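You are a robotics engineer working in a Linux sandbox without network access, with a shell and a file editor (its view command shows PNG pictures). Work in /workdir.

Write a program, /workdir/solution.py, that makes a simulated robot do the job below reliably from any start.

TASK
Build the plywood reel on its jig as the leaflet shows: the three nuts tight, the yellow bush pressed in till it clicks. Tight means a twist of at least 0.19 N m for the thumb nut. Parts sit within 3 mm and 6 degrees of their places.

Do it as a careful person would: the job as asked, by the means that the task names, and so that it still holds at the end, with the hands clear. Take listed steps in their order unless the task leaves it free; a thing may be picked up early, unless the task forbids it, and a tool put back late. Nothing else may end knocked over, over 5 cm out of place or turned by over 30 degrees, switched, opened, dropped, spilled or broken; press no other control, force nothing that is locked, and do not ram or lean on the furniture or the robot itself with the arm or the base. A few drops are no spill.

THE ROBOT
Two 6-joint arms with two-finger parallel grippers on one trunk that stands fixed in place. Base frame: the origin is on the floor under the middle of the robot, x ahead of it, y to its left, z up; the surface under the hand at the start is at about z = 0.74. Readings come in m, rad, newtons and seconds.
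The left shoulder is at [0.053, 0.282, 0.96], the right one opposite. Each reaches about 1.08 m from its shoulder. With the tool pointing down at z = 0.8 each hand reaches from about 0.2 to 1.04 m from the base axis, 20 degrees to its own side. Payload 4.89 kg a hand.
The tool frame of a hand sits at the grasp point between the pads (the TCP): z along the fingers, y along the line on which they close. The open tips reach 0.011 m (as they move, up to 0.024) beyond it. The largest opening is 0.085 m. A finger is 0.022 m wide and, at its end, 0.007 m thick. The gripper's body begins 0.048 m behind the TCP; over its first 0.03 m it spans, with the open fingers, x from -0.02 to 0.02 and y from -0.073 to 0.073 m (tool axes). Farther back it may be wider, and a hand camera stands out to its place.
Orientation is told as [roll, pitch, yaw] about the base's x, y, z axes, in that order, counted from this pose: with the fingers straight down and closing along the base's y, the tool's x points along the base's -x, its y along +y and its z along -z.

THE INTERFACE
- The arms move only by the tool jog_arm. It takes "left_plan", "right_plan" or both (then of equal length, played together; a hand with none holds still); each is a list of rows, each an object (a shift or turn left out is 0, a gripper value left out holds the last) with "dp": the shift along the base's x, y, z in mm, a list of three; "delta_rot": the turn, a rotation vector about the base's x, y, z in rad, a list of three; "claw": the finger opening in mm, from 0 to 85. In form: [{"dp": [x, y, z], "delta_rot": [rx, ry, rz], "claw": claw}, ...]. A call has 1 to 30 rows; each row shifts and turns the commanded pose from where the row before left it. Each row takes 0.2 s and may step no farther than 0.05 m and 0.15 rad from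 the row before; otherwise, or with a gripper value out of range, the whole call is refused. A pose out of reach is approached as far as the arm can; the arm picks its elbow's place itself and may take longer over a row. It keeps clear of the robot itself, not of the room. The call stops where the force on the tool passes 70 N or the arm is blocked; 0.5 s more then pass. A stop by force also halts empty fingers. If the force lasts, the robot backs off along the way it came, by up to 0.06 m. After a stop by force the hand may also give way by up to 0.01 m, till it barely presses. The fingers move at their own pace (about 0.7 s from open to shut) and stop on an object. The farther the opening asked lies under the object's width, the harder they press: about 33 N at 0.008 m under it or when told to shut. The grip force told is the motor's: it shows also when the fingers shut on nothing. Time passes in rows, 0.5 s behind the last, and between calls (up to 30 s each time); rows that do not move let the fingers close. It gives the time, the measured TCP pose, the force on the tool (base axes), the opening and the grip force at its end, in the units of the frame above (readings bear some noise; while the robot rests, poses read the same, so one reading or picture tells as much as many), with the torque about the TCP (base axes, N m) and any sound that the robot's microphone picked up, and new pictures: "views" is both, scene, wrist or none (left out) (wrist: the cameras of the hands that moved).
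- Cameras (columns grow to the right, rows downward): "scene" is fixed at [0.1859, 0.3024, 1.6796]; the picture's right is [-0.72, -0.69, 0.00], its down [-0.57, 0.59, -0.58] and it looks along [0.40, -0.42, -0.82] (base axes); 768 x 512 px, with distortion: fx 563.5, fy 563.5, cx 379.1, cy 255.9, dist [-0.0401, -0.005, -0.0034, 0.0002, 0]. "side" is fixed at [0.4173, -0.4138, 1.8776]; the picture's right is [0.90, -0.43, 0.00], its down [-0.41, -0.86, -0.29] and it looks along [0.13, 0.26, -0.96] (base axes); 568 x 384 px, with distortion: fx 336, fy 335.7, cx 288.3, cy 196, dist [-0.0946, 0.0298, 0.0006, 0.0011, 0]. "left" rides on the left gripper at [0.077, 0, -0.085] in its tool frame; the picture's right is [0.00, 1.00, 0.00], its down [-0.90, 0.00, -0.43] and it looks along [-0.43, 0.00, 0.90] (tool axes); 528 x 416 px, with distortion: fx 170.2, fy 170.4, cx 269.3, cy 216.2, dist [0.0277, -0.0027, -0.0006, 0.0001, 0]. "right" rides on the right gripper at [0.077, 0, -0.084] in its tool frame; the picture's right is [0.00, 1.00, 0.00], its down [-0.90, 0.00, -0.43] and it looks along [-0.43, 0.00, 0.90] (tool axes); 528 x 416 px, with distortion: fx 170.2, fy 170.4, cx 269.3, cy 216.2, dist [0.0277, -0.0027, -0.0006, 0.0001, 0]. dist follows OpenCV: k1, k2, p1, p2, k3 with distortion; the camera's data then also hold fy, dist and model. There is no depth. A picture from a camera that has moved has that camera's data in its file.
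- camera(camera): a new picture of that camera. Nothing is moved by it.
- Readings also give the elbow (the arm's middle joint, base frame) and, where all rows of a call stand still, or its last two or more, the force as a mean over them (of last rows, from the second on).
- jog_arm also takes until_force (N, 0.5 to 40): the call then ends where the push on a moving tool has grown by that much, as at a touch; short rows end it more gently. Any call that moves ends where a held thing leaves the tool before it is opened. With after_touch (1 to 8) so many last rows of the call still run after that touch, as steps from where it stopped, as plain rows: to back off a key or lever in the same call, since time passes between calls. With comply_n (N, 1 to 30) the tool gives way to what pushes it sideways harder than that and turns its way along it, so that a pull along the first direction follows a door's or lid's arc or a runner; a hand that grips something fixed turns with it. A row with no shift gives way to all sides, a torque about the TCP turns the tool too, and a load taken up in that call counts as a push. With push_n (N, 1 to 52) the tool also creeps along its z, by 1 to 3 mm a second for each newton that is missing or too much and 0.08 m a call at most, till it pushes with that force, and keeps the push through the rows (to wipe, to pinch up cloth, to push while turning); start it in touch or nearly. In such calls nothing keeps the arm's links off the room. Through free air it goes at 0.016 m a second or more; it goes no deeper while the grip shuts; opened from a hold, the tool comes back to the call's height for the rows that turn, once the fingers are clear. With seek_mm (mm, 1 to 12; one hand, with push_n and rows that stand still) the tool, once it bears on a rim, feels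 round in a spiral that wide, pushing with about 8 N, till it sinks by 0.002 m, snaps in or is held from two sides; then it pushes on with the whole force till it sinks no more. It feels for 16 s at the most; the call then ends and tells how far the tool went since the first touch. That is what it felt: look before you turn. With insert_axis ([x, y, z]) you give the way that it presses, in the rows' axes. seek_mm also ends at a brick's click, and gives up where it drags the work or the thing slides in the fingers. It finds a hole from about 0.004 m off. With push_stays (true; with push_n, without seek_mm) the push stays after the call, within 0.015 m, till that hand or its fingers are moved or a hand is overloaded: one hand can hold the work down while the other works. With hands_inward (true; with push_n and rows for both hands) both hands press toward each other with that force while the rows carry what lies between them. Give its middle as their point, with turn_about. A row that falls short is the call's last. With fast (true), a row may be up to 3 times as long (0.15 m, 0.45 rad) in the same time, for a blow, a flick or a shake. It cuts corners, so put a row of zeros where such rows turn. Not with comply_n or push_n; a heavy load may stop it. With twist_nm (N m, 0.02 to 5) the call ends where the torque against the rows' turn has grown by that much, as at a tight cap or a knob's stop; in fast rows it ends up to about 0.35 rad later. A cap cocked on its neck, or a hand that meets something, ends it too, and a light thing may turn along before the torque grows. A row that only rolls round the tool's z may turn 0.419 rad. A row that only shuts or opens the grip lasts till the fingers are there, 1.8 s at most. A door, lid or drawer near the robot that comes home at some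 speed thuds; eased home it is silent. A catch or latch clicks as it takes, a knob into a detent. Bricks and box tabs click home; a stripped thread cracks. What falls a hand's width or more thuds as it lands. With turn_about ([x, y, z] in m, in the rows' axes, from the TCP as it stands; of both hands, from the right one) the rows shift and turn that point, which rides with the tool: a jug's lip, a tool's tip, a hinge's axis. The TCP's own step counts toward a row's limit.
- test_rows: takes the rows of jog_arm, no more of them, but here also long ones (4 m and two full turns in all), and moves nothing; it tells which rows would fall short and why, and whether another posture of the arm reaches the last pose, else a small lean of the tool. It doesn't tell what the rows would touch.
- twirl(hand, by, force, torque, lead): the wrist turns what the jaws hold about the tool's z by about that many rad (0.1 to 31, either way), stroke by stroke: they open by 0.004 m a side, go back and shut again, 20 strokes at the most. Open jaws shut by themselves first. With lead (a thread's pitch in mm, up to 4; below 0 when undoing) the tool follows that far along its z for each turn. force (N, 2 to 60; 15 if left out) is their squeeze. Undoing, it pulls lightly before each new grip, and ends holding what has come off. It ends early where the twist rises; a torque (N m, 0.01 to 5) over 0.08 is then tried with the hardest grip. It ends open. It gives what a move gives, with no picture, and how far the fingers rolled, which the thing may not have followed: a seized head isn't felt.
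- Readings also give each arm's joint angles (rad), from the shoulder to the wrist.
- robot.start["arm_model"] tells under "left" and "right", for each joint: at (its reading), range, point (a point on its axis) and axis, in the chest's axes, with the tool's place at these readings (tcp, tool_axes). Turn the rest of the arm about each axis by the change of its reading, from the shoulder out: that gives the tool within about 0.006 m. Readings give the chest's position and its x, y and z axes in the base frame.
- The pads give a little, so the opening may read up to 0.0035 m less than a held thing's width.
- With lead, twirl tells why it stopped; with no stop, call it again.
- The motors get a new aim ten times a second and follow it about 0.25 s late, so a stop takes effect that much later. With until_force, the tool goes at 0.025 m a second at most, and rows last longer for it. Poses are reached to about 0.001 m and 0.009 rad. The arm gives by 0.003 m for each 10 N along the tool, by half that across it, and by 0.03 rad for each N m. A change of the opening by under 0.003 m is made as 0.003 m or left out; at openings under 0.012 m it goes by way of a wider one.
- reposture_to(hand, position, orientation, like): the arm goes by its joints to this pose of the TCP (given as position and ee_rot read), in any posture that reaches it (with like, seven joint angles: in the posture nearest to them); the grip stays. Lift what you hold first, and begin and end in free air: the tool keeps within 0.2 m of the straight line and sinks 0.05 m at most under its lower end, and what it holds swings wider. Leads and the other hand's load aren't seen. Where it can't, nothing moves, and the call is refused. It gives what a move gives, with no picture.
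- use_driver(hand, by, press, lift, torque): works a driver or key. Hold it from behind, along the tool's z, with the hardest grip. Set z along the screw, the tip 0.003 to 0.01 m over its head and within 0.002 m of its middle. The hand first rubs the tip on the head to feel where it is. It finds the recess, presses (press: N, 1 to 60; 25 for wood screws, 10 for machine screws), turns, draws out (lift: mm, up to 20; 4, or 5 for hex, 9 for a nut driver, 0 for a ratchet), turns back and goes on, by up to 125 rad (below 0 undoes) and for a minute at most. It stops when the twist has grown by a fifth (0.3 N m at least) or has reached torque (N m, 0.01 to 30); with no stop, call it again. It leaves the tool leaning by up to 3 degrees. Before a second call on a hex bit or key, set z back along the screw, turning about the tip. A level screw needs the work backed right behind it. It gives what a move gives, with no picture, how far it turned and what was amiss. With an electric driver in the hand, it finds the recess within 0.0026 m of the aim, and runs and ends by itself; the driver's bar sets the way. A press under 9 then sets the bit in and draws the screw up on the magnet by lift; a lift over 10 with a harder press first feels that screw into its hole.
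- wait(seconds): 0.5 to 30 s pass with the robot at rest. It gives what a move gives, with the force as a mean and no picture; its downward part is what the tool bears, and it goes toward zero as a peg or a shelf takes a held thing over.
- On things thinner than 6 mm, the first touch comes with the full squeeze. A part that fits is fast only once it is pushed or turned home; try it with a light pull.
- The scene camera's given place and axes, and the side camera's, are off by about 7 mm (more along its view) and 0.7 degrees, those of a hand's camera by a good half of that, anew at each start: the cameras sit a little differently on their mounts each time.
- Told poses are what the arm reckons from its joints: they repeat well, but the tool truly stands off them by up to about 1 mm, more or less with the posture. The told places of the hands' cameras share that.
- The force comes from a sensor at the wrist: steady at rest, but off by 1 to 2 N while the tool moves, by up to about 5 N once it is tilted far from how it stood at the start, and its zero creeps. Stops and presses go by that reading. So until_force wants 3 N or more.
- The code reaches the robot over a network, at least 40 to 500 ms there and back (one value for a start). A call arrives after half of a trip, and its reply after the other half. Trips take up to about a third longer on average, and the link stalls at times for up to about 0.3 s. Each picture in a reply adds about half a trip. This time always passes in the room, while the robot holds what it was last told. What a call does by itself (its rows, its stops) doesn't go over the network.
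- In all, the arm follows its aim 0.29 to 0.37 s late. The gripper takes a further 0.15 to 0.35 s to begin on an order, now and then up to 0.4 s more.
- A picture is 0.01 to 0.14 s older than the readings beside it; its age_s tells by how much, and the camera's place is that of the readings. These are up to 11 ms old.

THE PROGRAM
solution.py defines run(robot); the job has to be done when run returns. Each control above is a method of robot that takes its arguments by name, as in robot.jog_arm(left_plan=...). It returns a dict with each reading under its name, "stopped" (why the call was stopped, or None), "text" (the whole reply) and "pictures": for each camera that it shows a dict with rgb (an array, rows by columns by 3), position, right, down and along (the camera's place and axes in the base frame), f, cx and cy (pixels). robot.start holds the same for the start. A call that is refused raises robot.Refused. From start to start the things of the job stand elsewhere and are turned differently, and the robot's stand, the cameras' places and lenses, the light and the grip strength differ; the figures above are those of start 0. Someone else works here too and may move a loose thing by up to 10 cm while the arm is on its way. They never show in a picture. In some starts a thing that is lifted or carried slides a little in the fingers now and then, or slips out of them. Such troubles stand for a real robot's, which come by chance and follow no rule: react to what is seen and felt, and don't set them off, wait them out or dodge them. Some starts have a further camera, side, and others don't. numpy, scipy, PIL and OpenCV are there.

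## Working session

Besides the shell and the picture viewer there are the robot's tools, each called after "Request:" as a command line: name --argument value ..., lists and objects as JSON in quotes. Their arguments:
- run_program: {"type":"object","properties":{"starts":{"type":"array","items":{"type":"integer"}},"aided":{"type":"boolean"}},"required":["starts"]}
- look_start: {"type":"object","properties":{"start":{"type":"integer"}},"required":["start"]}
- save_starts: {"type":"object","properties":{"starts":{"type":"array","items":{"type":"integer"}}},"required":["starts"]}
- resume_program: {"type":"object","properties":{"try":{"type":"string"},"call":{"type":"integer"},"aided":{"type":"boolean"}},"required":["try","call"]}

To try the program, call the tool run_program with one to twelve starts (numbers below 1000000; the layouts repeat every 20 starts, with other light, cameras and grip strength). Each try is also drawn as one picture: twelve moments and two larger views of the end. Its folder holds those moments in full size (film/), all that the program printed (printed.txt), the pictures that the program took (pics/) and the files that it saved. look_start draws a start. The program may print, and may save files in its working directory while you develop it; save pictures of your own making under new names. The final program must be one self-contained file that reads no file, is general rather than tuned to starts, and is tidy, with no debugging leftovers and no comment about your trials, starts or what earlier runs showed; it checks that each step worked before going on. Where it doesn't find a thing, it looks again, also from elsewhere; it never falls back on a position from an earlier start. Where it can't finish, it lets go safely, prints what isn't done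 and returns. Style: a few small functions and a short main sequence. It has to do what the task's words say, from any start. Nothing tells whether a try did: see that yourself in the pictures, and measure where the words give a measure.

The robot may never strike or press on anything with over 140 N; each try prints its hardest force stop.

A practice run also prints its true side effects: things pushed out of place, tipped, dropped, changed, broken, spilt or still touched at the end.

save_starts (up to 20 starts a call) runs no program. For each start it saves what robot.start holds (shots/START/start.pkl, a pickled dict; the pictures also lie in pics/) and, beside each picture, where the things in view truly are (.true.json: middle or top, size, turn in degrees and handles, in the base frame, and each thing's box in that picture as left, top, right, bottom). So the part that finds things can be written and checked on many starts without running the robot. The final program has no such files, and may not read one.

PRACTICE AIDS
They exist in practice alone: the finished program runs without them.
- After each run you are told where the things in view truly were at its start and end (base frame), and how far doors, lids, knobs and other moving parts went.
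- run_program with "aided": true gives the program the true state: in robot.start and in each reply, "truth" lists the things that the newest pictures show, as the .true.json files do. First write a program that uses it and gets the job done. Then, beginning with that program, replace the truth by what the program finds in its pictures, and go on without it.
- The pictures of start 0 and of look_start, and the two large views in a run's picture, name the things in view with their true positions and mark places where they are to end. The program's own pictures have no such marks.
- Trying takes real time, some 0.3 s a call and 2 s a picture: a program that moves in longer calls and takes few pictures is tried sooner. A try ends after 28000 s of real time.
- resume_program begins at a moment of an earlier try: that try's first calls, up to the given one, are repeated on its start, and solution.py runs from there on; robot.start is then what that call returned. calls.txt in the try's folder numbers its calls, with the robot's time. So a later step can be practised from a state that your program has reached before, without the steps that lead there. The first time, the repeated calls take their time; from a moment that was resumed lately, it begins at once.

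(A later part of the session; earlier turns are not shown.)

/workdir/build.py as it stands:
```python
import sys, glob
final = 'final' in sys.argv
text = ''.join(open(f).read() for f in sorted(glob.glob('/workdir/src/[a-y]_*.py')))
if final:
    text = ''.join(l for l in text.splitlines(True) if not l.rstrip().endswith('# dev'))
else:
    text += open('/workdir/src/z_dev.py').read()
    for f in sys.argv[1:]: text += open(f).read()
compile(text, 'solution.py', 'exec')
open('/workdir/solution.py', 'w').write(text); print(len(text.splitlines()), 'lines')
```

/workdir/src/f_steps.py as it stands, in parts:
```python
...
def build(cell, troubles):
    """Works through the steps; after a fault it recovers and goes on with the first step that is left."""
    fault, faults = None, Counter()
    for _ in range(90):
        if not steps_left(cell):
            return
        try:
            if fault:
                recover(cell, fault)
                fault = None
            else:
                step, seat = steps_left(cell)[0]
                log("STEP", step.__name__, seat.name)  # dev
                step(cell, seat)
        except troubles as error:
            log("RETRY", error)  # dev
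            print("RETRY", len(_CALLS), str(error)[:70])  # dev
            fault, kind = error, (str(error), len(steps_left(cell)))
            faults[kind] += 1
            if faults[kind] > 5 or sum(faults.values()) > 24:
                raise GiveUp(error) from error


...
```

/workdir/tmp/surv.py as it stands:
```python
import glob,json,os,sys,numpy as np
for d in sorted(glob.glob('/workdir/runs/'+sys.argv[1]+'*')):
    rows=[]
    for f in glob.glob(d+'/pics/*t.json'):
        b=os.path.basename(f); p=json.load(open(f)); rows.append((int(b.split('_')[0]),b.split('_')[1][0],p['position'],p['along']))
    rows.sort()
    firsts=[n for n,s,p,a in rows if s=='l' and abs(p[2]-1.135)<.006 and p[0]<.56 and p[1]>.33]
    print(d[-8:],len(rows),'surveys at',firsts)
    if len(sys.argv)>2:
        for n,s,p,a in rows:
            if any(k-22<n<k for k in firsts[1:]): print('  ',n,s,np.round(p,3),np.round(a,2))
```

```bash
cd /workdir; grep -v "still there" runs/035_start177/log.txt | cut -c1-170 | sed -n 1,135p
```

```text
#23 t419 best fit stave [0.601 -0.207 0.766] 106.23 0.71 0.84
#34 t471 best fit stave [0.601 -0.207 0.765] 73.98 0.72 0.87
#34 t471 best fit nut [0.792 0.022 0.763] 99.12 0.22 0.31
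#51 t535 best fit nut [0.793 0.023 0.763] 100.31 0.16 0.23
#75 t598 best fit nut [0.874 -0.248 0.860] 133.87 0.36 0.51
#90 t655 best fit nut [0.845 -0.173 0.895] 122.29 0.29 0.41
#116 t732 best fit nut [0.821 -0.076 0.876] 129.89 0.35 0.50
#130 t787 best fit nut [0.818 -0.068 0.875] 95.70 0.29 0.42
#130 t787 STEP mount stave 2
#130 t787 plan_move stave [0.601 -0.207 0.765] 245 33
#130 t787 pick right stave 7.58 11 <629.6 -220.3 781.8|18.5 53.5 95.3> <561.7 -638.2 788.7|3.5 -44.9 8.5>
#133 t823 confirm stave <-0.9 1.5 -0.2|0.0 0.0 -0.2> 0.88
#136 t827 confirm stave <-0.4 -0.2 -0.9|0.6 0.3 0.4> 0.85
#136 t827 RETRY the fingers met something on their way to the stave
#163 t875 best fit nut [0.855 -0.272 0.867] 144.84 0.29 0.42
#178 t932 best fit nut [0.835 -0.222 0.905] 98.52 0.28 0.41
#204 t1009 best fit nut [0.877 -0.250 0.858] 18.00 0.34 0.45
#219 t1067 best fit nut [0.892 -0.247 0.819] 104.84 0.32 0.45
#245 t1138 best fit nut [0.843 -0.262 0.877] 147.14 0.34 0.50
#260 t1193 best fit nut [0.843 -0.253 0.879] 91.41 0.29 0.42
#260 t1193 STEP mount stave 2
#260 t1193 plan_move stave [0.599 -0.208 0.766] 258 33
#260 t1193 pick right stave 9.64 11 <629.9 -220.6 783.6|19.1 53.6 94.7> <559.6 -638.6 790.9|3.5 -44.9 8.5>
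#263 t1229 confirm stave <-0.0 -0.6 0.1|0.2 0.2 1.1> 0.87
#266 t1233 confirm stave <0.2 -1.8 0.4|0.1 0.9 0.7> 0.19
#266 t1233 RETRY the stave is not where it was
#293 t1282 best fit stave [0.583 -0.212 0.764] 104.42 0.70 0.84
#304 t1332 best fit stave [0.583 -0.212 0.764] 75.63 0.70 0.84
#304 t1332 best fit nut [0.789 0.015 0.764] 101.86 0.23 0.32
#321 t1397 best fit nut [0.799 -0.079 0.904] 140.76 0.28 0.55
#345 t1464 best fit nut [0.871 -0.296 0.874] 138.48 0.33 0.49
#359 t1518 best fit nut [0.847 -0.239 0.914] 119.33 0.28 0.40
#385 t1585 best fit nut [0.859 -0.217 0.851] 40.46 0.30 0.47
#400 t1634 best fit nut [0.885 -0.202 0.855] 113.11 0.29 0.41
#400 t1634 STEP mount stave 2
#400 t1634 plan_move stave [0.583 -0.212 0.764] 283 15
#400 t1634 pick right stave 10.21 11 <610.3 -232.2 776.9|-33.7 41.1 -83.5> <627.6 -611.9 780.3|-5.9 74.8 7.7>
#404 t1677 confirm stave <-0.4 1.4 -1.5|0.6 0.1 0.0> 0.83
#407 t1681 confirm stave <-1.8 2.1 1.0|0.3 1.5 -1.2> 0.28
#407 t1681 RETRY the stave is not where it was
#434 t1729 best fit stave [0.561 -0.214 0.758] 97.78 0.68 0.82
#445 t1781 best fit stave [0.561 -0.214 0.758] 97.81 0.71 0.84
#445 t1781 best fit nut [0.596 -0.210 0.750] 5.42 0.39 0.62
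#461 t1842 best fit nut [0.596 -0.210 0.750] 4.47 0.39 0.59
#487 t1912 best fit nut [0.594 -0.211 0.750] 8.81 0.39 0.64
#502 t1966 best fit nut [0.596 -0.210 0.749] 4.29 0.39 0.59
#528 t2036 best fit nut [0.594 -0.210 0.750] 5.55 0.39 0.65
#543 t2089 best fit nut [0.595 -0.210 0.750] 1.85 0.39 0.60
#543 t2089 STEP mount stave 2
#543 t2089 plan_move stave [0.561 -0.214 0.758] 76 50
#543 t2089 pick right stave 10.40 70.70 <557.4 -197.1 771.6|-7.9 -25.5 -85.0> <560.8 -623.5 808.6|-4.2 59.9 7.3>
#548 t2131 confirm stave <-0.6 -0.6 1.1|-0.0 0.0 0.1> 0.73
#551 t2136 confirm stave <-0.3 -0.2 0.3|0.1 0.2 0.0> 0.80
#553 t2139 gripped stave right 70.40 <-1.1 -1.2 -0.3|-0.4 0.2 0.2> 1.57
#557 t2149 in hand stave <-2.6 0.4 1.7|0.2 0.3 -0.3> 0.84 0.67 [-3.0 1.5]
#558 t2152 set down True <-1.0 0.3 0.1|-0.0 0.1 0.1>
#561 t2156 confirm stave <-0.3 0.2 0.0|0.0 -0.1 0.4> 0.74
#561 t2156 STEP mount stave 2
#561 t2156 pick left stave 4.39 11 <700.0 295.7 829.9|-0.0 -0.1 89.8> <624.6 -119.7 845.0|0.0 -0.0 -0.0>
#566 t2168 confirm stave <0.2 0.5 1.5|0.0 -0.2 0.0> 0.79
#569 t2172 confirm stave <0.2 -0.6 1.6|-0.1 0.1 -0.1> 0.74
#570 t2174 gripped stave left 11.30 <-0.9 0.4 1.6|0.2 -0.4 -0.2> 1.60
#574 t2185 in hand stave <0.8 0.2 -1.8|0.0 -0.5 0.7> 0.78 0.76 [-1.5 -1.5]
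#574 t2185 base <-0.3 -0.1 0.0|0.0 0.0 0.0> 0.61
#577 t2190 align [-0.2 0.7]
#579 t2192 align [-0.3 -0.2]
#580 t2193 lowered False 0.05 (0.70 -0.20 2.10)
#583 t2197 confirm stave <0.3 0.3 -1.4|0.1 -0.0 -0.3> 0.72
#583 t2197 STEP mount stave 3
#583 t2197 pick left stave 5.50 11 <637.4 294.9 830.5|-0.0 -0.2 -90.6> <684.8 -15.4 845.0|0.0 0.0 -60.0>
#587 t2204 confirm stave <0.8 -1.4 2.2|-0.0 -0.0 0.3> 0.83
#590 t2208 confirm stave <-0.0 0.5 2.4|-0.1 0.1 -0.0> 0.80
#591 t2210 gripped stave left 11.30 <0.2 -0.9 2.3|-0.3 0.0 -0.1> 2.18
#595 t2220 in hand stave <0.3 0.5 -0.3|-0.0 -0.2 0.1> 0.77 0.77 [0.0 0.0]
#595 t2220 base <-0.3 -0.6 0.0|-0.0 0.0 0.1> 0.61
#598 t2225 align [-0.3 -0.0]
#599 t2226 lowered False 0.13 (0.00 -0.60 3.50)
#602 t2230 confirm stave <-0.7 0.0 -0.6|-0.1 0.0 -0.1> 0.80
#602 t2230 STEP mount stave 4
#602 t2230 pick left stave 5.37 11 <577.0 295.1 829.7|0.0 0.2 90.5> <564.4 -84.9 845.0|0.0 0.0 -60.0>
#605 t2237 confirm stave <-0.8 2.1 2.0|0.0 -0.3 -0.7> 0.78
#608 t2241 confirm stave <0.2 -0.7 1.2|-0.0 -0.1 0.1> 0.73
#609 t2243 gripped stave left 11.30 <-0.4 -0.1 0.7|0.0 -0.1 -0.0> 1.62
#613 t2255 in hand stave <0.7 0.1 -1.8|-0.1 -0.4 0.4> 0.56 0.50 [-1.5 -1.5]
#613 t2255 base <-0.0 -0.1 0.0|0.0 -0.0 0.0> 0.51
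#616 t2260 align [-0.2 -0.1]
#617 t2261 lowered False -0.04 (0.30 -0.60 1.10)
#620 t2265 confirm stave <0.7 0.1 -0.2|0.0 0.1 -0.3> 0.68
#620 t2265 STEP mount stave 5
#620 t2265 pick right stave 4.18 11 <547.0 -625.7 829.1|0.0 0.1 90.4> <624.6 19.3 845.0|0.0 -0.0 -0.0>
#625 t2278 confirm stave <0.5 0.6 0.3|-0.0 0.2 0.1> 0.78
#628 t2283 confirm stave <-0.2 0.2 -0.1|-0.0 -0.0 -0.1> 0.78
#629 t2284 gripped stave right 11.30 <-0.8 0.5 -0.2|-0.4 -0.0 0.1> 2.06
#630 t2290 RETRY the stave slipped out of the fingers
#658 t2337 best fit stave [0.711 -0.491 0.779] 39.17 0.25 0.31
#669 t2390 best fit stave [0.690 -0.494 0.799] 150.29 0.21 0.25
#695 t2467 best fit stave [0.878 -0.154 0.804] 141.96 0.47 0.57
#710 t2524 best fit stave [0.904 -0.183 0.789] 170.85 0.34 0.40
#736 t2597 best fit stave [0.864 -0.215 0.841] 148.47 0.42 0.51
#751 t2653 best fit stave [0.858 -0.111 0.857] 40.74 0.40 0.48
#751 t2653 STEP mount stave 5
#751 t2653 plan_move stave [0.792 0.031 0.751] 0 0
#751 t2653 shove stave right 2 <780.1 -41.0 767.8|0.0 0.0 90.0> <780.1 68.0 767.8|0.0 0.0 90.0>
#755 t2695 shoved <780.0 68.4 768.4|-0.1 0.3 90.3> None
#755 t2695 RETRY a stave lies where no grip can get at it
#782 t2744 best fit stave [0.812 0.124 0.749] 89.96 0.70 0.84
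#796 t2804 best fit stave [0.812 0.124 0.748] 89.98 0.72 0.85
#796 t2804 best fit stave [0.787 0.142 0.775] 94.57 0.30 0.37
#808 t2860 best fit stave [0.784 0.128 0.767] 79.72 0.27 0.34
#832 t2932 best fit stave [0.830 0.115 0.737] 90.33 0.37 0.49
#847 t2993 best fit stave [0.835 0.113 0.740] 91.48 0.33 0.46
#871 t3064 best fit stave [0.797 0.128 0.739] 109.60 0.37 0.48
#884 t3123 best fit stave [0.783 0.127 0.768] 75.40 0.30 0.39
#884 t3123 STEP mount stave 5
#884 t3123 plan_move stave [0.812 0.124 0.748] 0 0
#884 t3123 shove stave left 2 <785.5 57.2 767.1|0.0 0.0 60.0> <840.0 151.6 767.1|0.0 0.0 60.0>
#888 t3164 shoved <839.4 152.1 767.0|-0.1 0.4 59.9> None
#888 t3164 RETRY a stave lies where no grip can get at it
#913 t3207 best fit stave [0.856 0.212 0.749] 90.41 0.75 0.88
#927 t3267 best fit stave [0.856 0.212 0.748] 89.90 0.76 0.89
#927 t3267 best fit stave [0.880 0.200 0.740] 90.31 0.36 0.48
#940 t3324 best fit stave [0.881 0.202 0.740] 85.13 0.36 0.49
#964 t3394 best fit stave [0.851 -0.188 0.857] 16.82 0.37 0.44
#979 t3452 best fit stave [0.909 -0.196 0.774] 47.49 0.39 0.49
#1005 t3525 best fit stave [0.876 -0.233 0.837] 27.19 0.47 0.57
#1020 t3581 best fit stave [0.909 -0.256 0.821] 39.30 0.35 0.43
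#1020 t3581 STEP mount stave 5
#1020 t3581 plan_move stave [0.856 0.212 0.748] 9 0
#1020 t3581 pick left stave 6.58 70.70 <859.4 224.6 760.2|-5.6 -3.7 69.0> <562.5 455.0 761.3|0.0 -0.0 -0.0>
#1025 t3625 confirm stave <-0.9 0.2 -0.7|0.0 -0.7 -0.1> 0.77
#1028 t3629 confirm stave <-0.7 -0.3 1.0|-0.1 0.4 0.3> 0.80
#1030 t3633 gripped stave left 70.40 <-0.1 0.3 0.2|-0.1 0.2 0.3> 4.72
#1034 t3640 in hand stave <-1.1 0.4 -1.9|-0.0 -0.0 -0.3> 0.49 0.38 [0.0 -1.5]
#1035 t3642 set down True <-8.2 0.4 0.0|0.1 0.2 -0.2>
#1038 t3646 confirm stave <-0.2 -3.0 1.3|0.3 0.7 1.2> 0.69
```

```bash
cd /workdir; for d in runs/033_start1*; do echo $d $(stat -c %y $d/solution.py | cut -c12-19) $(stat -c %y $d/printed.txt | cut -c12-19) $(stat -c %y $d/film.png | cut -c12-19) $(ls -t $d/pics | head -1 | xargs -I{} stat -c %y $d/pics/{} | cut -c12-19) $(ls -tr $d/pics | head -1 | xargs -I{} stat -c %y $d/pics/{} | cut -c12-19); done; stat -c %y runs/035_start177/film.png; nproc; grep -v "still there\|best fit" runs/035_start177/log.txt | cut -c1-170 | sed -n 88,125p
```

```text
runs/033_start168 04:10:53 05:04:33 00:00:00 00:00:00 00:00:00
runs/033_start169 04:10:21 04:59:33 00:00:00 00:00:00 00:00:00
runs/033_start170 04:11:19 04:59:14 00:00:00 00:00:00 00:00:00
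runs/033_start171 04:10:49 05:04:46 00:00:00 00:00:00 00:00:00
runs/033_start172 04:10:52 04:50:18 00:00:00 00:00:00 00:00:00
runs/033_start173 04:10:19 05:01:29 00:00:00 00:00:00 00:00:00
runs/033_start174 04:11:21 05:02:04 00:00:00 00:00:00 00:00:00
runs/033_start175 04:10:22 05:06:42 00:00:00 00:00:00 00:00:00
runs/033_start176 04:10:47 05:03:55 00:00:00 00:00:00 00:00:00
runs/033_start177 04:11:25 04:35:43 00:00:00 00:00:00 00:00:00
runs/033_start178 04:10:22 05:06:33 00:00:00 00:00:00 00:00:00
runs/033_start179 04:11:23 05:07:17 00:00:00 00:00:00 00:00:00
1970-01-01 00:00:00.000000000 +0000
2
#1044 t3671 confirm stave <-0.9 1.3 -0.8|0.1 -0.4 -1.0> 0.53
#1046 t3674 gripped stave left 70.40 <-0.7 0.8 1.3|0.8 -0.3 0.5> 6.30
#1049 t3680 in hand stave <0.0 0.4 1.8|-0.0 0.2 -0.1> 0.43 0.38 [0.0 1.5]
#1050 t3683 set down True <0.6 0.1 -1.4|-0.1 -0.2 -0.2>
#1053 t3686 confirm stave <0.3 -7.4 -0.1|0.1 -0.0 4.8> 0.61
#1053 t3686 STEP mount stave 5
#1053 t3686 pick left stave 4.17 11 <688.4 453.2 828.9|0.1 0.1 -85.2> <624.6 19.3 845.0|0.0 -0.0 -0.0>
#1056 t3693 confirm stave <0.1 -3.8 -0.7|-0.1 -0.1 2.8> 0.83
#1059 t3698 confirm stave <-0.0 -0.3 0.8|-0.1 0.1 0.2> 0.79
#1060 t3700 gripped stave left 11.30 <0.3 -0.9 0.7|-0.1 0.1 0.3> 1.88
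#1064 t3709 in hand stave <0.1 0.4 0.0|0.1 -0.2 0.4> 0.71 0.71 [-1.5 1.5]
#1064 t3709 base <-0.2 -0.5 -0.0|0.0 -0.0 0.0> 0.42
#1067 t3714 align [0.1 0.3]
#1068 t3715 lowered False -0.05 (0.30 -0.90 2.10)
#1071 t3719 confirm stave <-0.3 -0.1 0.0|-0.1 0.1 0.4> 0.79
#1071 t3719 STEP mount stave 6
#1071 t3719 RETRY no stave is found that a hand can take to its place
#1191 t4081 STEP mount stave 6
#1191 t4081 RETRY no stave is found that a hand can take to its place
#1314 t4469 STEP mount stave 6
#1314 t4469 RETRY no stave is found that a hand can take to its place
#1437 t4847 STEP mount stave 6
#1437 t4847 RETRY no stave is found that a hand can take to its place
#1560 t5228 STEP mount stave 6
#1560 t5228 RETRY no stave is found that a hand can take to its place
#1682 t5616 STEP mount stave 6
#1682 t5616 RETRY no stave is found that a hand can take to its place
```

```bash
cd /workdir; sed -i 's/if faults\[kind\] > 5 or/if faults[kind] > 4 or/' src/f_steps.py; python3 build.py final; python3 tmp/lint.py; awk 'length>120' solution.py; cp solution.py tmp/final_v4.py; rm -rf tmp/src_v4; cp -r src tmp/src_v4; diff tmp/final_v3.py solution.py
```

```text
1454 lines
unused def run
log ['log(blur(rgb, 0.7) + 8), -1, 0)']
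1302c1302
<     """Pushes a part that no grip can get at into free room, if there is a way."""
---
>     """Pushes a part that no grip can get at into free room, if there is a way; then it has to be found anew."""
1306a1307
>         raise Retry(f"a {part.shape.name} lies where no grip can get at it", part)
1326,1332c1327,1339
<     if not (any(seat_part(cell, part, seat) or relocate(cell, part) for part in strays)
<             or any(seat_part(cell, part, seat) for part in fitting)
<             or any(relocate(cell, part, cell.jig @ seat.place) for part in fitting)):
<         stuck = min(strays + fitting, key=lambda part: part.pose[2, 2], default=None)
<         if stuck:
<             shove(cell, stuck)
<         raise Retry(f"no {seat.shape.name} is found that a hand can take to its place", stuck)
---
>     goal = cell.jig @ seat.place
>     if any(seat_part(cell, part, seat) or relocate(cell, part) for part in strays):
>         return
>     for part in strays:
>         shove(cell, part)
>         if part_gap(seat.shape, goal, part.cloud) < 2 * MM:
>             raise Retry(f"a {part.shape.name} blocks the seat of {seat.name}", part)
>     if any(seat_part(cell, part, seat) for part in fitting) or any(relocate(cell, part, goal) for part in fitting):
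>         return
>     fitting.sort(key=lambda part: part.pose[2, 2])
>     for part in fitting:
>         shove(cell, part)
>     raise Retry(f"no {seat.shape.name} is found that a hand can take to its place", *fitting[:1])
1392,1396c1399,1408
< def let_go(hand):
<     """Lowers what the hand holds onto whatever lies below, and takes the hand off."""
<     if hand.part:
<         hand.move(raised(hand.pose, TABLE - hand.pose[2, 3]), touch=5)
<     release(hand)
---
> def let_go(cell, hand):
>     """Stands what the hand holds on a free spot or, failing that, on whatever lies below; takes the hand off."""
>     held = Plan(0, hand, hand.grasp, hand.opening, None)
>     if plans := hand.part and plan_rest(cell, hand.part, [held], on_end(hand.part.shape)):
>         set_down(cell, hand, plans[0].goal)
>         return
>     with suppress(Retry):
>         if hand.part:
>             hand.move(raised(hand.pose, TABLE - hand.pose[2, 3]), touch=5)
>         release(hand)
1404,1410c1416
<     held = Plan(0, hand, hand.grasp, hand.opening, None)
<     plans = hand.part and plan_rest(cell, hand.part, [held], on_end(hand.part.shape))
<     if plans:
<         set_down(cell, hand, plans[0].goal)
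<     else:
<         with suppress(Retry):
<             let_go(hand)
---
>     let_go(cell, hand)
1418c1424
<     for _ in range(60):
---
>     for _ in range(90):
1431c1437
<             if faults[kind] > 3 or sum(faults.values()) > 15:
---
>             if faults[kind] > 4 or sum(faults.values()) > 24:
1442c1448
<     for hand in cell.hands:
---
>     for hand in 2 * cell.hands:  # twice, as the first go may meet trouble
1445,1446c1451
<                 let_go(hand)
<         with suppress(*troubles):
---
>                 let_go(cell, hand)
```

Request:
run_program --starts '[180,181,182,183,184,185,186,187,188,189,190,191]'

```text
start 180: the program ran to its end; ended at 1444 s after 413 calls; force stops 0; side effects: none; picture: runs/036_start180/film.png
truly, at the start (base frame, m): barrel stave middle [0.623, 0.195, 0.796], turned 0.0 degrees; barrel stave middle [0.623, 0.095, 0.796], turned 0.0 degrees; barrel stave middle [0.685, 0.195, 0.796], turned 0.0 degrees; barrel stave middle [0.685, 0.095, 0.796], turned 0.0 degrees; barrel stave middle [0.747, 0.195, 0.796], turned 0.0 degrees; barrel stave middle [0.747, 0.095, 0.796], turned 0.0 degrees; arbor tube middle [0.518, 0.24, 0.79], turned 137.0 degrees; upper reel flange middle [0.763, -0.527, 0.759], turned -179.0 degrees; thumb nut middle [0.562, -0.368, 0.75], turned 157.0 degrees; thumb nut middle [0.633, -0.359, 0.75], turned -23.0 degrees; thumb nut middle [0.502, -0.405, 0.75], turned -139.0 degrees; arbor bush middle [0.525, 0.066, 0.752], turned -97.0 degrees; lower reel flange middle [0.675, -0.15, 0.818], turned -90.0 degrees; leaflet middle [1.021, -0.23, 0.873], turned -88.0 degrees
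truly, at the end (base frame, m): barrel stave middle [0.617, -0.118, 0.806], turned 150.0 degrees; barrel stave middle [0.732, -0.118, 0.806], turned 30.0 degrees; barrel stave middle [0.675, -0.084, 0.806], turned 90.0 degrees; barrel stave middle [0.674, -0.216, 0.806], turned -90.0 degrees; barrel stave middle [0.617, -0.183, 0.806], turned -151.0 degrees; barrel stave middle [0.732, -0.184, 0.806], turned -30.0 degrees; arbor tube middle [0.675, -0.15, 0.806], turned 137.0 degrees; upper reel flange middle [0.675, -0.15, 0.869], turned 150.0 degrees; thumb nut middle [0.647, -0.103, 0.878], turned 135.0 degrees; thumb nut middle [0.73, -0.151, 0.878], turned -35.0 degrees; thumb nut middle [0.647, -0.198, 0.878], turned 177.0 degrees; arbor bush middle [0.675, -0.15, 0.886], turned -98.0 degrees
The reel is built.

start 181: the program ran to its end; ended at 1382 s after 416 calls; force stops 0; side effects: none; picture: runs/036_start181/film.png
truly, at the start (base frame, m): barrel stave middle [0.523, 0.295, 0.796], turned 0.0 degrees; barrel stave middle [0.523, 0.195, 0.796], turned 0.0 degrees; barrel stave middle [0.585, 0.295, 0.796], turned 0.0 degrees; barrel stave middle [0.585, 0.195, 0.796], turned 0.0 degrees; barrel stave middle [0.647, 0.295, 0.796], turned 0.0 degrees; barrel stave middle [0.647, 0.195, 0.796], turned 0.0 degrees; arbor tube middle [0.457, 0.322, 0.79], turned 95.0 degrees; upper reel flange middle [0.618, -0.342, 0.759], turned -83.0 degrees; thumb nut middle [0.744, -0.099, 0.75], turned 106.0 degrees; thumb nut middle [0.426, -0.403, 0.75], turned -2.0 degrees; thumb nut middle [0.404, -0.211, 0.75], turned 87.0 degrees; arbor bush middle [0.469, 0.19, 0.752], turned 42.0 degrees; lower reel flange middle [0.575,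 -0.05, 0.818], turned -90.0 degrees; leaflet middle [0.918, -0.073, 0.873], turned -91.0 degrees
truly, at the end (base frame, m): barrel stave middle [0.517, -0.017, 0.806], turned 151.0 degrees; barrel stave middle [0.632, -0.016, 0.806], turned 30.0 degrees; barrel stave middle [0.574, 0.017, 0.806], turned 91.0 degrees; barrel stave middle [0.575, -0.116, 0.806], turned -90.0 degrees; barrel stave middle [0.518, -0.083, 0.806], turned -150.0 degrees; barrel stave middle [0.632, -0.083, 0.806], turned -30.0 degrees; arbor tube middle [0.575, -0.05, 0.806], turned 100.0 degrees; upper reel flange middle [0.576, -0.05, 0.869], turned -90.0 degrees; thumb nut middle [0.548, -0.097, 0.878], turned 115.0 degrees; thumb nut middle [0.547, -0.002, 0.878], turned -36.0 degrees; thumb nut middle [0.63, -0.05, 0.878], turned 31.0 degrees; arbor bush middle [0.576, -0.05, 0.886], turned 42.0 degrees
The reel is built.

start 182: the program ran to its end; ended at 1637 s after 481 calls; force stops 0; side effects: none; picture: runs/036_start182/film.png
truly, at the start (base frame, m): barrel stave middle [0.623, 0.395, 0.796], turned 0.0 degrees; barrel stave middle [0.623, 0.295, 0.796], turned 0.0 degrees; barrel stave middle [0.685, 0.395, 0.796], turned 0.0 degrees; barrel stave middle [0.685, 0.295, 0.796], turned 0.0 degrees; barrel stave middle [0.747, 0.395, 0.796], turned 0.0 degrees; barrel stave middle [0.747, 0.295, 0.796], turned 0.0 degrees; arbor tube middle [0.501, 0.133, 0.79], turned 174.0 degrees; upper reel flange middle [0.729, -0.297, 0.759], turned 176.0 degrees; thumb nut middle [0.509, -0.086, 0.75], turned -109.0 degrees; thumb nut middle [0.549, -0.307, 0.75], turned 0.0 degrees; thumb nut middle [0.625, -0.125, 0.75], turned 44.0 degrees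; arbor bush middle [0.803, 0.413, 0.752], turned 12.0 degrees; lower reel flange middle [0.675, 0.05, 0.818], turned -90.0 degrees
truly, at the end (base frame, m): barrel stave middle [0.617, 0.082, 0.806], turned 150.0 degrees; barrel stave middle [0.732, 0.083, 0.806], turned 30.0 degrees; barrel stave middle [0.674, 0.116, 0.806], turned 90.0 degrees; barrel stave middle [0.674, -0.017, 0.806], turned -90.0 degrees; barrel stave middle [0.616, 0.017, 0.806], turned -150.0 degrees; barrel stave middle [0.731, 0.016, 0.806], turned -30.0 degrees; arbor tube middle [0.674, 0.05, 0.806], turned 176.0 degrees; upper reel flange middle [0.674, 0.05, 0.869], turned 150.0 degrees; thumb nut middle [0.729, 0.05, 0.878], turned -120.0 degrees; thumb nut middle [0.647, 0.097, 0.878], turned -28.0 degrees; thumb nut middle [0.647, 0.002, 0.878], turned -84.0 degrees; arbor bush middle [0.674, 0.05, 0.886], turned 10.0 degrees
The reel is built.

start 183: the program ran to its end; ended at 1826 s after 477 calls; force stops 0; side effects: none; picture: runs/036_start183/film.png
truly, at the start (base frame, m): barrel stave middle [0.573, 0.345, 0.796], turned 0.0 degrees; barrel stave middle [0.573, 0.245, 0.796], turned 0.0 degrees; barrel stave middle [0.635, 0.345, 0.796], turned 0.0 degrees; barrel stave middle [0.635, 0.245, 0.796], turned 0.0 degrees; barrel stave middle [0.697, 0.345, 0.796], turned 0.0 degrees; barrel stave middle [0.697, 0.245, 0.796], turned 0.0 degrees; arbor tube middle [0.456, 0.291, 0.79], turned -171.0 degrees; upper reel flange middle [0.642, -0.336, 0.759], turned -80.0 degrees; thumb nut middle [0.565, -0.157, 0.75], turned 153.0 degrees; thumb nut middle [0.446, -0.004, 0.75], turned 141.0 degrees; thumb nut middle [0.458, -0.157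, 0.75], turned 179.0 degrees; arbor bush middle [0.773, 0.245, 0.752], turned -127.0 degrees; lower reel flange middle [0.625, 0.0, 0.818], turned -90.0 degrees
truly, at the end (base frame, m): barrel stave middle [0.568, 0.033, 0.806], turned 151.0 degrees; barrel stave middle [0.682, 0.034, 0.806], turned 30.0 degrees; barrel stave middle [0.624, 0.066, 0.806], turned 91.0 degrees; barrel stave middle [0.625, -0.066, 0.806], turned -90.0 degrees; barrel stave middle [0.568, -0.033, 0.806], turned -149.0 degrees; barrel stave middle [0.682, -0.033, 0.806], turned -30.0 degrees; arbor tube middle [0.625, 0.0, 0.806], turned -170.0 degrees; upper reel flange middle [0.625, 0.0, 0.869], turned -90.0 degrees; thumb nut middle [0.597, 0.048, 0.878], turned 48.0 degrees; thumb nut middle [0.597, -0.047, 0.878], turned 109.0 degrees; thumb nut middle [0.68, 0.0, 0.878], turned 139.0 degrees; arbor bush middle [0.625, 0.0, 0.886], turned -123.0 degrees
The reel is built.

start 184: the program ran to its end; ended at 1610 s after 468 calls; force stops 0; side effects: none; picture: runs/036_start184/film.png
truly, at the start (base frame, m): barrel stave middle [0.623, 0.345, 0.796], turned 0.0 degrees; barrel stave middle [0.623, 0.245, 0.796], turned 0.0 degrees; barrel stave middle [0.685, 0.345, 0.796], turned 0.0 degrees; barrel stave middle [0.685, 0.245, 0.796], turned 0.0 degrees; barrel stave middle [0.747, 0.345, 0.796], turned 0.0 degrees; barrel stave middle [0.747, 0.245, 0.796], turned 0.0 degrees; arbor tube middle [0.578, 0.394, 0.79], turned -26.0 degrees; upper reel flange middle [0.722, -0.377, 0.759], turned 22.0 degrees; thumb nut middle [0.505, -0.048, 0.75], turned 34.0 degrees; thumb nut middle [0.559, -0.182, 0.75], turned 58.0 degrees; thumb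 nut middle [0.509, -0.233, 0.75], turned 155.0 degrees; arbor bush middle [0.803, 0.471, 0.752], turned 138.0 degrees; lower reel flange middle [0.675, 0.0, 0.818], turned -90.0 degrees; leaflet middle [1.01, 0.034, 0.873], turned -106.0 degrees
truly, at the end (base frame, m): barrel stave middle [0.617, 0.032, 0.806], turned 150.0 degrees; barrel stave middle [0.732, 0.032, 0.806], turned 30.0 degrees; barrel stave middle [0.674, 0.066, 0.806], turned 90.0 degrees; barrel stave middle [0.675, -0.066, 0.806], turned -90.0 degrees; barrel stave middle [0.617, -0.034, 0.806], turned -150.0 degrees; barrel stave middle [0.731, -0.034, 0.806], turned -30.0 degrees; arbor tube middle [0.675, -0.001, 0.806], turned -29.0 degrees; upper reel flange middle [0.675, 0.0, 0.869], turned 29.0 degrees; thumb nut middle [0.647, -0.048, 0.878], turned 28.0 degrees; thumb nut middle [0.73, -0.001, 0.878], turned 20.0 degrees; thumb nut middle [0.647, 0.047, 0.878], turned 69.0 degrees; arbor bush middle [0.675, 0.0, 0.886], turned 137.0 degrees
The reel is built.

start 185: the program ran to its end; ended at 1674 s after 506 calls; force stops 0; side effects: none; picture: runs/036_start185/film.png
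truly, at the start (base frame, m): barrel stave middle [0.673, 0.295, 0.796], turned 0.0 degrees; barrel stave middle [0.673, 0.195, 0.796], turned 0.0 degrees; barrel stave middle [0.735, 0.295, 0.796], turned 0.0 degrees; barrel stave middle [0.735, 0.195, 0.796], turned 0.0 degrees; barrel stave middle [0.797, 0.295, 0.796], turned 0.0 degrees; barrel stave middle [0.797, 0.195, 0.796], turned 0.0 degrees; arbor tube middle [0.554, -0.06, 0.79], turned 21.0 degrees; upper reel flange middle [0.744, -0.324, 0.759], turned 4.0 degrees; thumb nut middle [0.565, -0.262, 0.75], turned -56.0 degrees; thumb nut middle [0.561, -0.175, 0.75], turned 139.0 degrees; thumb nut middle [0.562, -0.468, 0.75], turned 77.0 degrees; arbor bush middle [0.722, 0.418, 0.752], turned 11.0 degrees; lower reel flange middle [0.725, -0.05, 0.818], turned -90.0 degrees
truly, at the end (base frame, m): barrel stave middle [0.724, 0.017, 0.806], turned 90.0 degrees; barrel stave middle [0.782, -0.017, 0.806], turned 30.0 degrees; barrel stave middle [0.667, -0.083, 0.806], turned -150.0 degrees; barrel stave middle [0.725, -0.115, 0.806], turned -90.0 degrees; barrel stave middle [0.667, -0.017, 0.806], turned 150.0 degrees; barrel stave middle [0.782, -0.082, 0.806], turned -30.0 degrees; arbor tube middle [0.725, -0.05, 0.806], turned 27.0 degrees; upper reel flange middle [0.725, -0.05, 0.869], turned 30.0 degrees; thumb nut middle [0.697, -0.002, 0.878], turned -118.0 degrees; thumb nut middle [0.78, -0.05, 0.878], turned 105.0 degrees; thumb nut middle [0.697, -0.097, 0.878], turned 51.0 degrees; arbor bush middle [0.725, -0.05, 0.886], turned 10.0 degrees
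The reel is built.

start 186: the program ran to its end; ended at 1715 s after 492 calls; force stops 0; side effects: none; picture: runs/036_start186/film.png
truly, at the start (base frame, m): barrel stave middle [0.623, 0.295, 0.796], turned 0.0 degrees; barrel stave middle [0.623, 0.195, 0.796], turned 0.0 degrees; barrel stave middle [0.685, 0.295, 0.796], turned 0.0 degrees; barrel stave middle [0.685, 0.195, 0.796], turned 0.0 degrees; barrel stave middle [0.747, 0.295, 0.796], turned 0.0 degrees; barrel stave middle [0.747, 0.195, 0.796], turned 0.0 degrees; arbor tube middle [0.534, 0.125, 0.79], turned 24.0 degrees; upper reel flange middle [0.755, -0.366, 0.759], turned -90.0 degrees; thumb nut middle [0.509, -0.084, 0.75], turned 83.0 degrees; thumb nut middle [0.518, -0.265, 0.75], turned -31.0 degrees; thumb nut middle [0.52, -0.189, 0.75], turned -31.0 degrees; arbor bush middle [0.566, 0.213, 0.752], turned -68.0 degrees; lower reel flange middle [0.675, -0.05, 0.818], turned -90.0 degrees
truly, at the end (base frame, m): barrel stave middle [0.616, -0.018, 0.806], turned 151.0 degrees; barrel stave middle [0.732, -0.016, 0.806], turned 30.0 degrees; barrel stave middle [0.674, 0.016, 0.806], turned 90.0 degrees; barrel stave middle [0.675, -0.116, 0.806], turned -90.0 degrees; barrel stave middle [0.616, -0.083, 0.806], turned -150.0 degrees; barrel stave middle [0.731, -0.084, 0.806], turned -30.0 degrees; arbor tube middle [0.674, -0.05, 0.806], turned 28.0 degrees; upper reel flange middle [0.674, -0.05, 0.869], turned -90.0 degrees; thumb nut middle [0.647, -0.098, 0.878], turned 65.0 degrees; thumb nut middle [0.647, -0.003, 0.878], turned -68.0 degrees; thumb nut middle [0.729, -0.05, 0.878], turned -85.0 degrees; arbor bush middle [0.674, -0.05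, 0.886], turned -65.0 degrees
The reel is built.

start 187: the program ran to its end; ended at 1340 s after 407 calls; force stops 0; side effects: none; picture: runs/036_start187/film.png
truly, at the start (base frame, m): barrel stave middle [0.623, 0.195, 0.796], turned 0.0 degrees; barrel stave middle [0.623, 0.095, 0.796], turned 0.0 degrees; barrel stave middle [0.685, 0.195, 0.796], turned 0.0 degrees; barrel stave middle [0.685, 0.095, 0.796], turned 0.0 degrees; barrel stave middle [0.747, 0.195, 0.796], turned 0.0 degrees; barrel stave middle [0.747, 0.095, 0.796], turned 0.0 degrees; arbor tube middle [0.54, 0.083, 0.79], turned -178.0 degrees; upper reel flange middle [0.8, -0.56, 0.759], turned 159.0 degrees; thumb nut middle [0.76, -0.305, 0.75], turned -166.0 degrees; thumb nut middle [0.599, -0.448, 0.75], turned 9.0 degrees; thumb nut middle [0.554, -0.5, 0.75], turned -31.0 degrees; arbor bush middle [0.906, 0.173, 0.752], turned -18.0 degrees; lower reel flange middle [0.675, -0.15, 0.818], turned -90.0 degrees; leaflet middle [0.922, -0.14, 0.873], turned -93.0 degrees
truly, at the end (base frame, m): barrel stave middle [0.617, -0.118, 0.806], turned 150.0 degrees; barrel stave middle [0.732, -0.117, 0.806], turned 30.0 degrees; barrel stave middle [0.674, -0.084, 0.806], turned 90.0 degrees; barrel stave middle [0.675, -0.217, 0.806], turned -90.0 degrees; barrel stave middle [0.617, -0.184, 0.806], turned -150.0 degrees; barrel stave middle [0.731, -0.184, 0.806], turned -30.0 degrees; arbor tube middle [0.675, -0.151, 0.806], turned -175.0 degrees; upper reel flange middle [0.674, -0.151, 0.869], turned 150.0 degrees; thumb nut middle [0.647, -0.198, 0.878], turned 91.0 degrees; thumb nut middle [0.73, -0.151, 0.878], turned -1.0 degrees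; thumb nut middle [0.647, -0.103, 0.878], turned -51.0 degrees; arbor bush middle [0.674, -0.151, 0.886], turned -18.0 degrees
The reel is built.

start 188: the program ran to its end; ended at 1497 s after 448 calls; force stops 0; side effects: none; picture: runs/036_start188/film.png
truly, at the start (base frame, m): barrel stave middle [0.673, 0.295, 0.796], turned 0.0 degrees; barrel stave middle [0.673, 0.195, 0.796], turned 0.0 degrees; barrel stave middle [0.735, 0.295, 0.796], turned 0.0 degrees; barrel stave middle [0.735, 0.195, 0.796], turned 0.0 degrees; barrel stave middle [0.797, 0.295, 0.796], turned 0.0 degrees; barrel stave middle [0.797, 0.195, 0.796], turned 0.0 degrees; arbor tube middle [0.707, 0.378, 0.79], turned -51.0 degrees; upper reel flange middle [0.753, -0.367, 0.759], turned -64.0 degrees; thumb nut middle [0.552, -0.186, 0.75], turned 129.0 degrees; thumb nut middle [0.55, -0.273, 0.75], turned 44.0 degrees; thumb nut middle [0.557, -0.141, 0.75], turned -88.0 degrees; arbor bush middle [0.64, 0.113, 0.752], turned 118.0 degrees; lower reel flange middle [0.725, -0.05, 0.818], turned -90.0 degrees
truly, at the end (base frame, m): barrel stave middle [0.724, 0.016, 0.806], turned 90.0 degrees; barrel stave middle [0.782, -0.018, 0.806], turned 30.0 degrees; barrel stave middle [0.667, -0.084, 0.806], turned -150.0 degrees; barrel stave middle [0.725, -0.117, 0.806], turned -90.0 degrees; barrel stave middle [0.668, -0.018, 0.806], turned 150.0 degrees; barrel stave middle [0.782, -0.084, 0.806], turned -30.0 degrees; arbor tube middle [0.725, -0.051, 0.806], turned -46.0 degrees; upper reel flange middle [0.725, -0.05, 0.869], turned -90.0 degrees; thumb nut middle [0.697, -0.003, 0.878], turned 126.0 degrees; thumb nut middle [0.697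, -0.099, 0.878], turned 26.0 degrees; thumb nut middle [0.78, -0.051, 0.878], turned -134.0 degrees; arbor bush middle [0.725, -0.05, 0.886], turned -137.0 degrees
The reel is built.

start 189: the program ran to its end; ended at 1371 s after 416 calls; force stops 0; side effects: none; picture: runs/036_start189/film.png
truly, at the start (base frame, m): barrel stave middle [0.623, 0.195, 0.796], turned 0.0 degrees; barrel stave middle [0.623, 0.095, 0.796], turned 0.0 degrees; barrel stave middle [0.685, 0.195, 0.796], turned 0.0 degrees; barrel stave middle [0.685, 0.095, 0.796], turned 0.0 degrees; barrel stave middle [0.747, 0.195, 0.796], turned 0.0 degrees; barrel stave middle [0.747, 0.095, 0.796], turned 0.0 degrees; arbor tube middle [0.503, -0.079, 0.79], turned 90.0 degrees; upper reel flange middle [0.714, -0.425, 0.759], turned 94.0 degrees; thumb nut middle [0.485, -0.29, 0.75], turned 113.0 degrees; thumb nut middle [0.53, -0.529, 0.75], turned -20.0 degrees; thumb nut middle [0.506, -0.419, 0.75], turned -118.0 degrees; arbor bush middle [0.806, 0.208, 0.752], turned 130.0 degrees; lower reel flange middle [0.675, -0.15, 0.818], turned -90.0 degrees
truly, at the end (base frame, m): barrel stave middle [0.618, -0.117, 0.806], turned 150.0 degrees; barrel stave middle [0.733, -0.117, 0.806], turned 31.0 degrees; barrel stave middle [0.675, -0.084, 0.806], turned 91.0 degrees; barrel stave middle [0.675, -0.217, 0.806], turned -90.0 degrees; barrel stave middle [0.618, -0.183, 0.806], turned -151.0 degrees; barrel stave middle [0.733, -0.183, 0.806], turned -30.0 degrees; arbor tube middle [0.676, -0.15, 0.806], turned 94.0 degrees; upper reel flange middle [0.676, -0.15, 0.869], turned 150.0 degrees; thumb nut middle [0.731, -0.15, 0.878], turned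 101.0 degrees; thumb nut middle [0.648, -0.198, 0.878], turned -100.0 degrees; thumb nut middle [0.648, -0.103, 0.878], turned -169.0 degrees; arbor bush middle [0.676, -0.15, 0.886], turned 133.0 degrees
The reel is built.

start 190: the program ran to its end; ended at 1295 s after 387 calls; force stops 0; side effects: none; picture: runs/036_start190/film.png
truly, at the start (base frame, m): barrel stave middle [0.673, 0.295, 0.796], turned 0.0 degrees; barrel stave middle [0.673, 0.195, 0.796], turned 0.0 degrees; barrel stave middle [0.735, 0.295, 0.796], turned 0.0 degrees; barrel stave middle [0.735, 0.195, 0.796], turned 0.0 degrees; barrel stave middle [0.797, 0.295, 0.796], turned 0.0 degrees; barrel stave middle [0.797, 0.195, 0.796], turned 0.0 degrees; arbor tube middle [0.583, 0.393, 0.79], turned 91.0 degrees; upper reel flange middle [0.793, -0.389, 0.759], turned -163.0 degrees; thumb nut middle [0.559, -0.296, 0.75], turned -105.0 degrees; thumb nut middle [0.555, -0.447, 0.75], turned 57.0 degrees; thumb nut middle [0.566, -0.186, 0.75], turned -116.0 degrees; arbor bush middle [0.559, 0.125, 0.752], turned -141.0 degrees; lower reel flange middle [0.725, -0.05, 0.818], turned -90.0 degrees
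truly, at the end (base frame, m): barrel stave middle [0.667, -0.018, 0.806], turned 151.0 degrees; barrel stave middle [0.781, -0.016, 0.806], turned 30.0 degrees; barrel stave middle [0.723, 0.016, 0.806], turned 91.0 degrees; barrel stave middle [0.724, -0.116, 0.806], turned -90.0 degrees; barrel stave middle [0.667, -0.083, 0.806], turned -151.0 degrees; barrel stave middle [0.781, -0.083, 0.806], turned -30.0 degrees; arbor tube middle [0.724, -0.05, 0.806], turned 92.0 degrees; upper reel flange middle [0.724, -0.051, 0.869], turned 150.0 degrees; thumb nut middle [0.697, -0.003, 0.878], turned -160.0 degrees; thumb nut middle [0.697, -0.098, 0.878], turned -21.0 degrees; thumb nut middle [0.779, -0.05, 0.878], turned -129.0 degrees; arbor bush middle [0.724, -0.051, 0.886], turned -143.0 degrees
The reel is built.

start 191: the program ran to its end; ended at 1528 s after 502 calls; force stops 0; side effects: none; picture: runs/036_start191/film.png
truly, at the start (base frame, m): barrel stave middle [0.573, 0.195, 0.796], turned 0.0 degrees; barrel stave middle [0.573, 0.095, 0.796], turned 0.0 degrees; barrel stave middle [0.635, 0.195, 0.796], turned 0.0 degrees; barrel stave middle [0.635, 0.095, 0.796], turned 0.0 degrees; barrel stave middle [0.697, 0.195, 0.796], turned 0.0 degrees; barrel stave middle [0.697, 0.095, 0.796], turned 0.0 degrees; arbor tube middle [0.495, 0.036, 0.79], turned -40.0 degrees; upper reel flange middle [0.687, -0.45, 0.759], turned 164.0 degrees; thumb nut middle [0.45, -0.536, 0.75], turned 66.0 degrees; thumb nut middle [0.456, -0.183, 0.75], turned 52.0 degrees; thumb nut middle [0.462, -0.324, 0.75], turned -55.0 degrees; arbor bush middle [0.453, -0.083, 0.752], turned 2.0 degrees; lower reel flange middle [0.625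, -0.15, 0.818], turned -90.0 degrees; leaflet middle [0.961, -0.23, 0.873], turned -88.0 degrees
truly, at the end (base frame, m): barrel stave middle [0.567, -0.118, 0.806], turned 151.0 degrees; barrel stave middle [0.682, -0.118, 0.806], turned 30.0 degrees; barrel stave middle [0.624, -0.085, 0.806], turned 90.0 degrees; barrel stave middle [0.624, -0.217, 0.806], turned -90.0 degrees; barrel stave middle [0.567, -0.185, 0.806], turned -150.0 degrees; barrel stave middle [0.682, -0.185, 0.806], turned -30.0 degrees; arbor tube middle [0.625, -0.151, 0.806], turned -41.0 degrees; upper reel flange middle [0.624, -0.151, 0.869], turned 150.0 degrees; thumb nut middle [0.597, -0.103, 0.878], turned 37.0 degrees; thumb nut middle [0.597, -0.199, 0.878], turned -51.0 degrees; thumb nut middle [0.68, -0.151, 0.878], turned -68.0 degrees; arbor bush middle [0.624, -0.151, 0.886], turned -28.0 degrees
The reel is built.
```

```bash
cd /workdir; cmp solution.py tmp/final_v4.py && cmp solution.py runs/036_start191/solution.py && echo same; python3 tmp/surv.py 036; grep -n "open(\|pickle\|truth\|# dev" solution.py
```

```text
same
start180 123 surveys at [6, 244]
start181 120 surveys at [6, 236]
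start182 150 surveys at [6, 247, 335]
start183 139 surveys at [6, 241, 462]
start184 139 surveys at [5, 241, 273]
start185 151 surveys at [6, 179, 304, 407]
start186 150 surveys at [6, 235, 267, 386]
start187 115 surveys at [6, 235]
start188 130 surveys at [6, 171, 296]
start189 122 surveys at [6, 247]
start190 111 surveys at [6, 227]
start191 145 surveys at [6, 244, 400]
```

View /workdir/runs/036_start185/film.png

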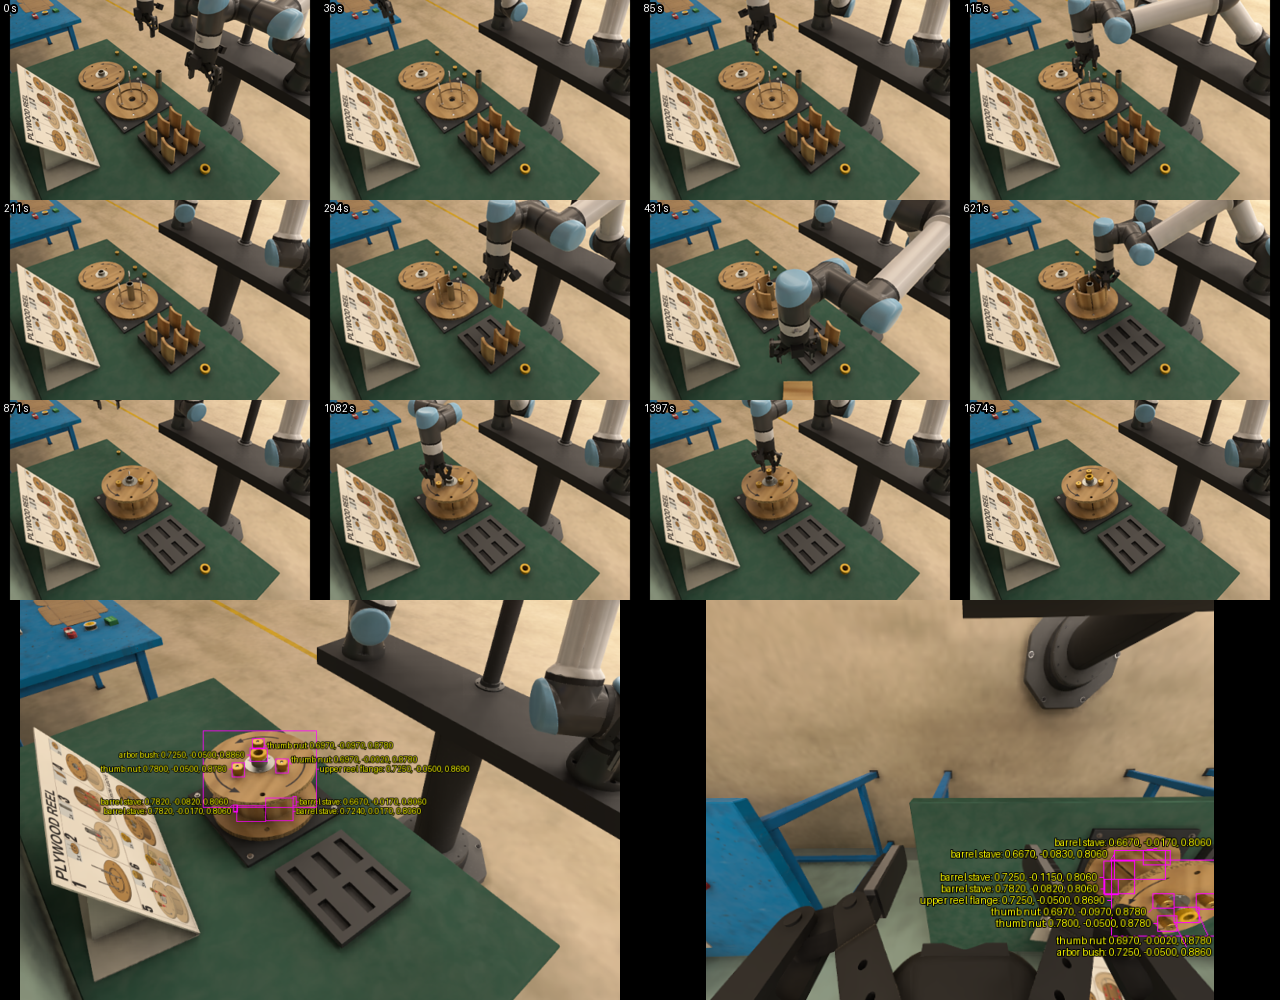

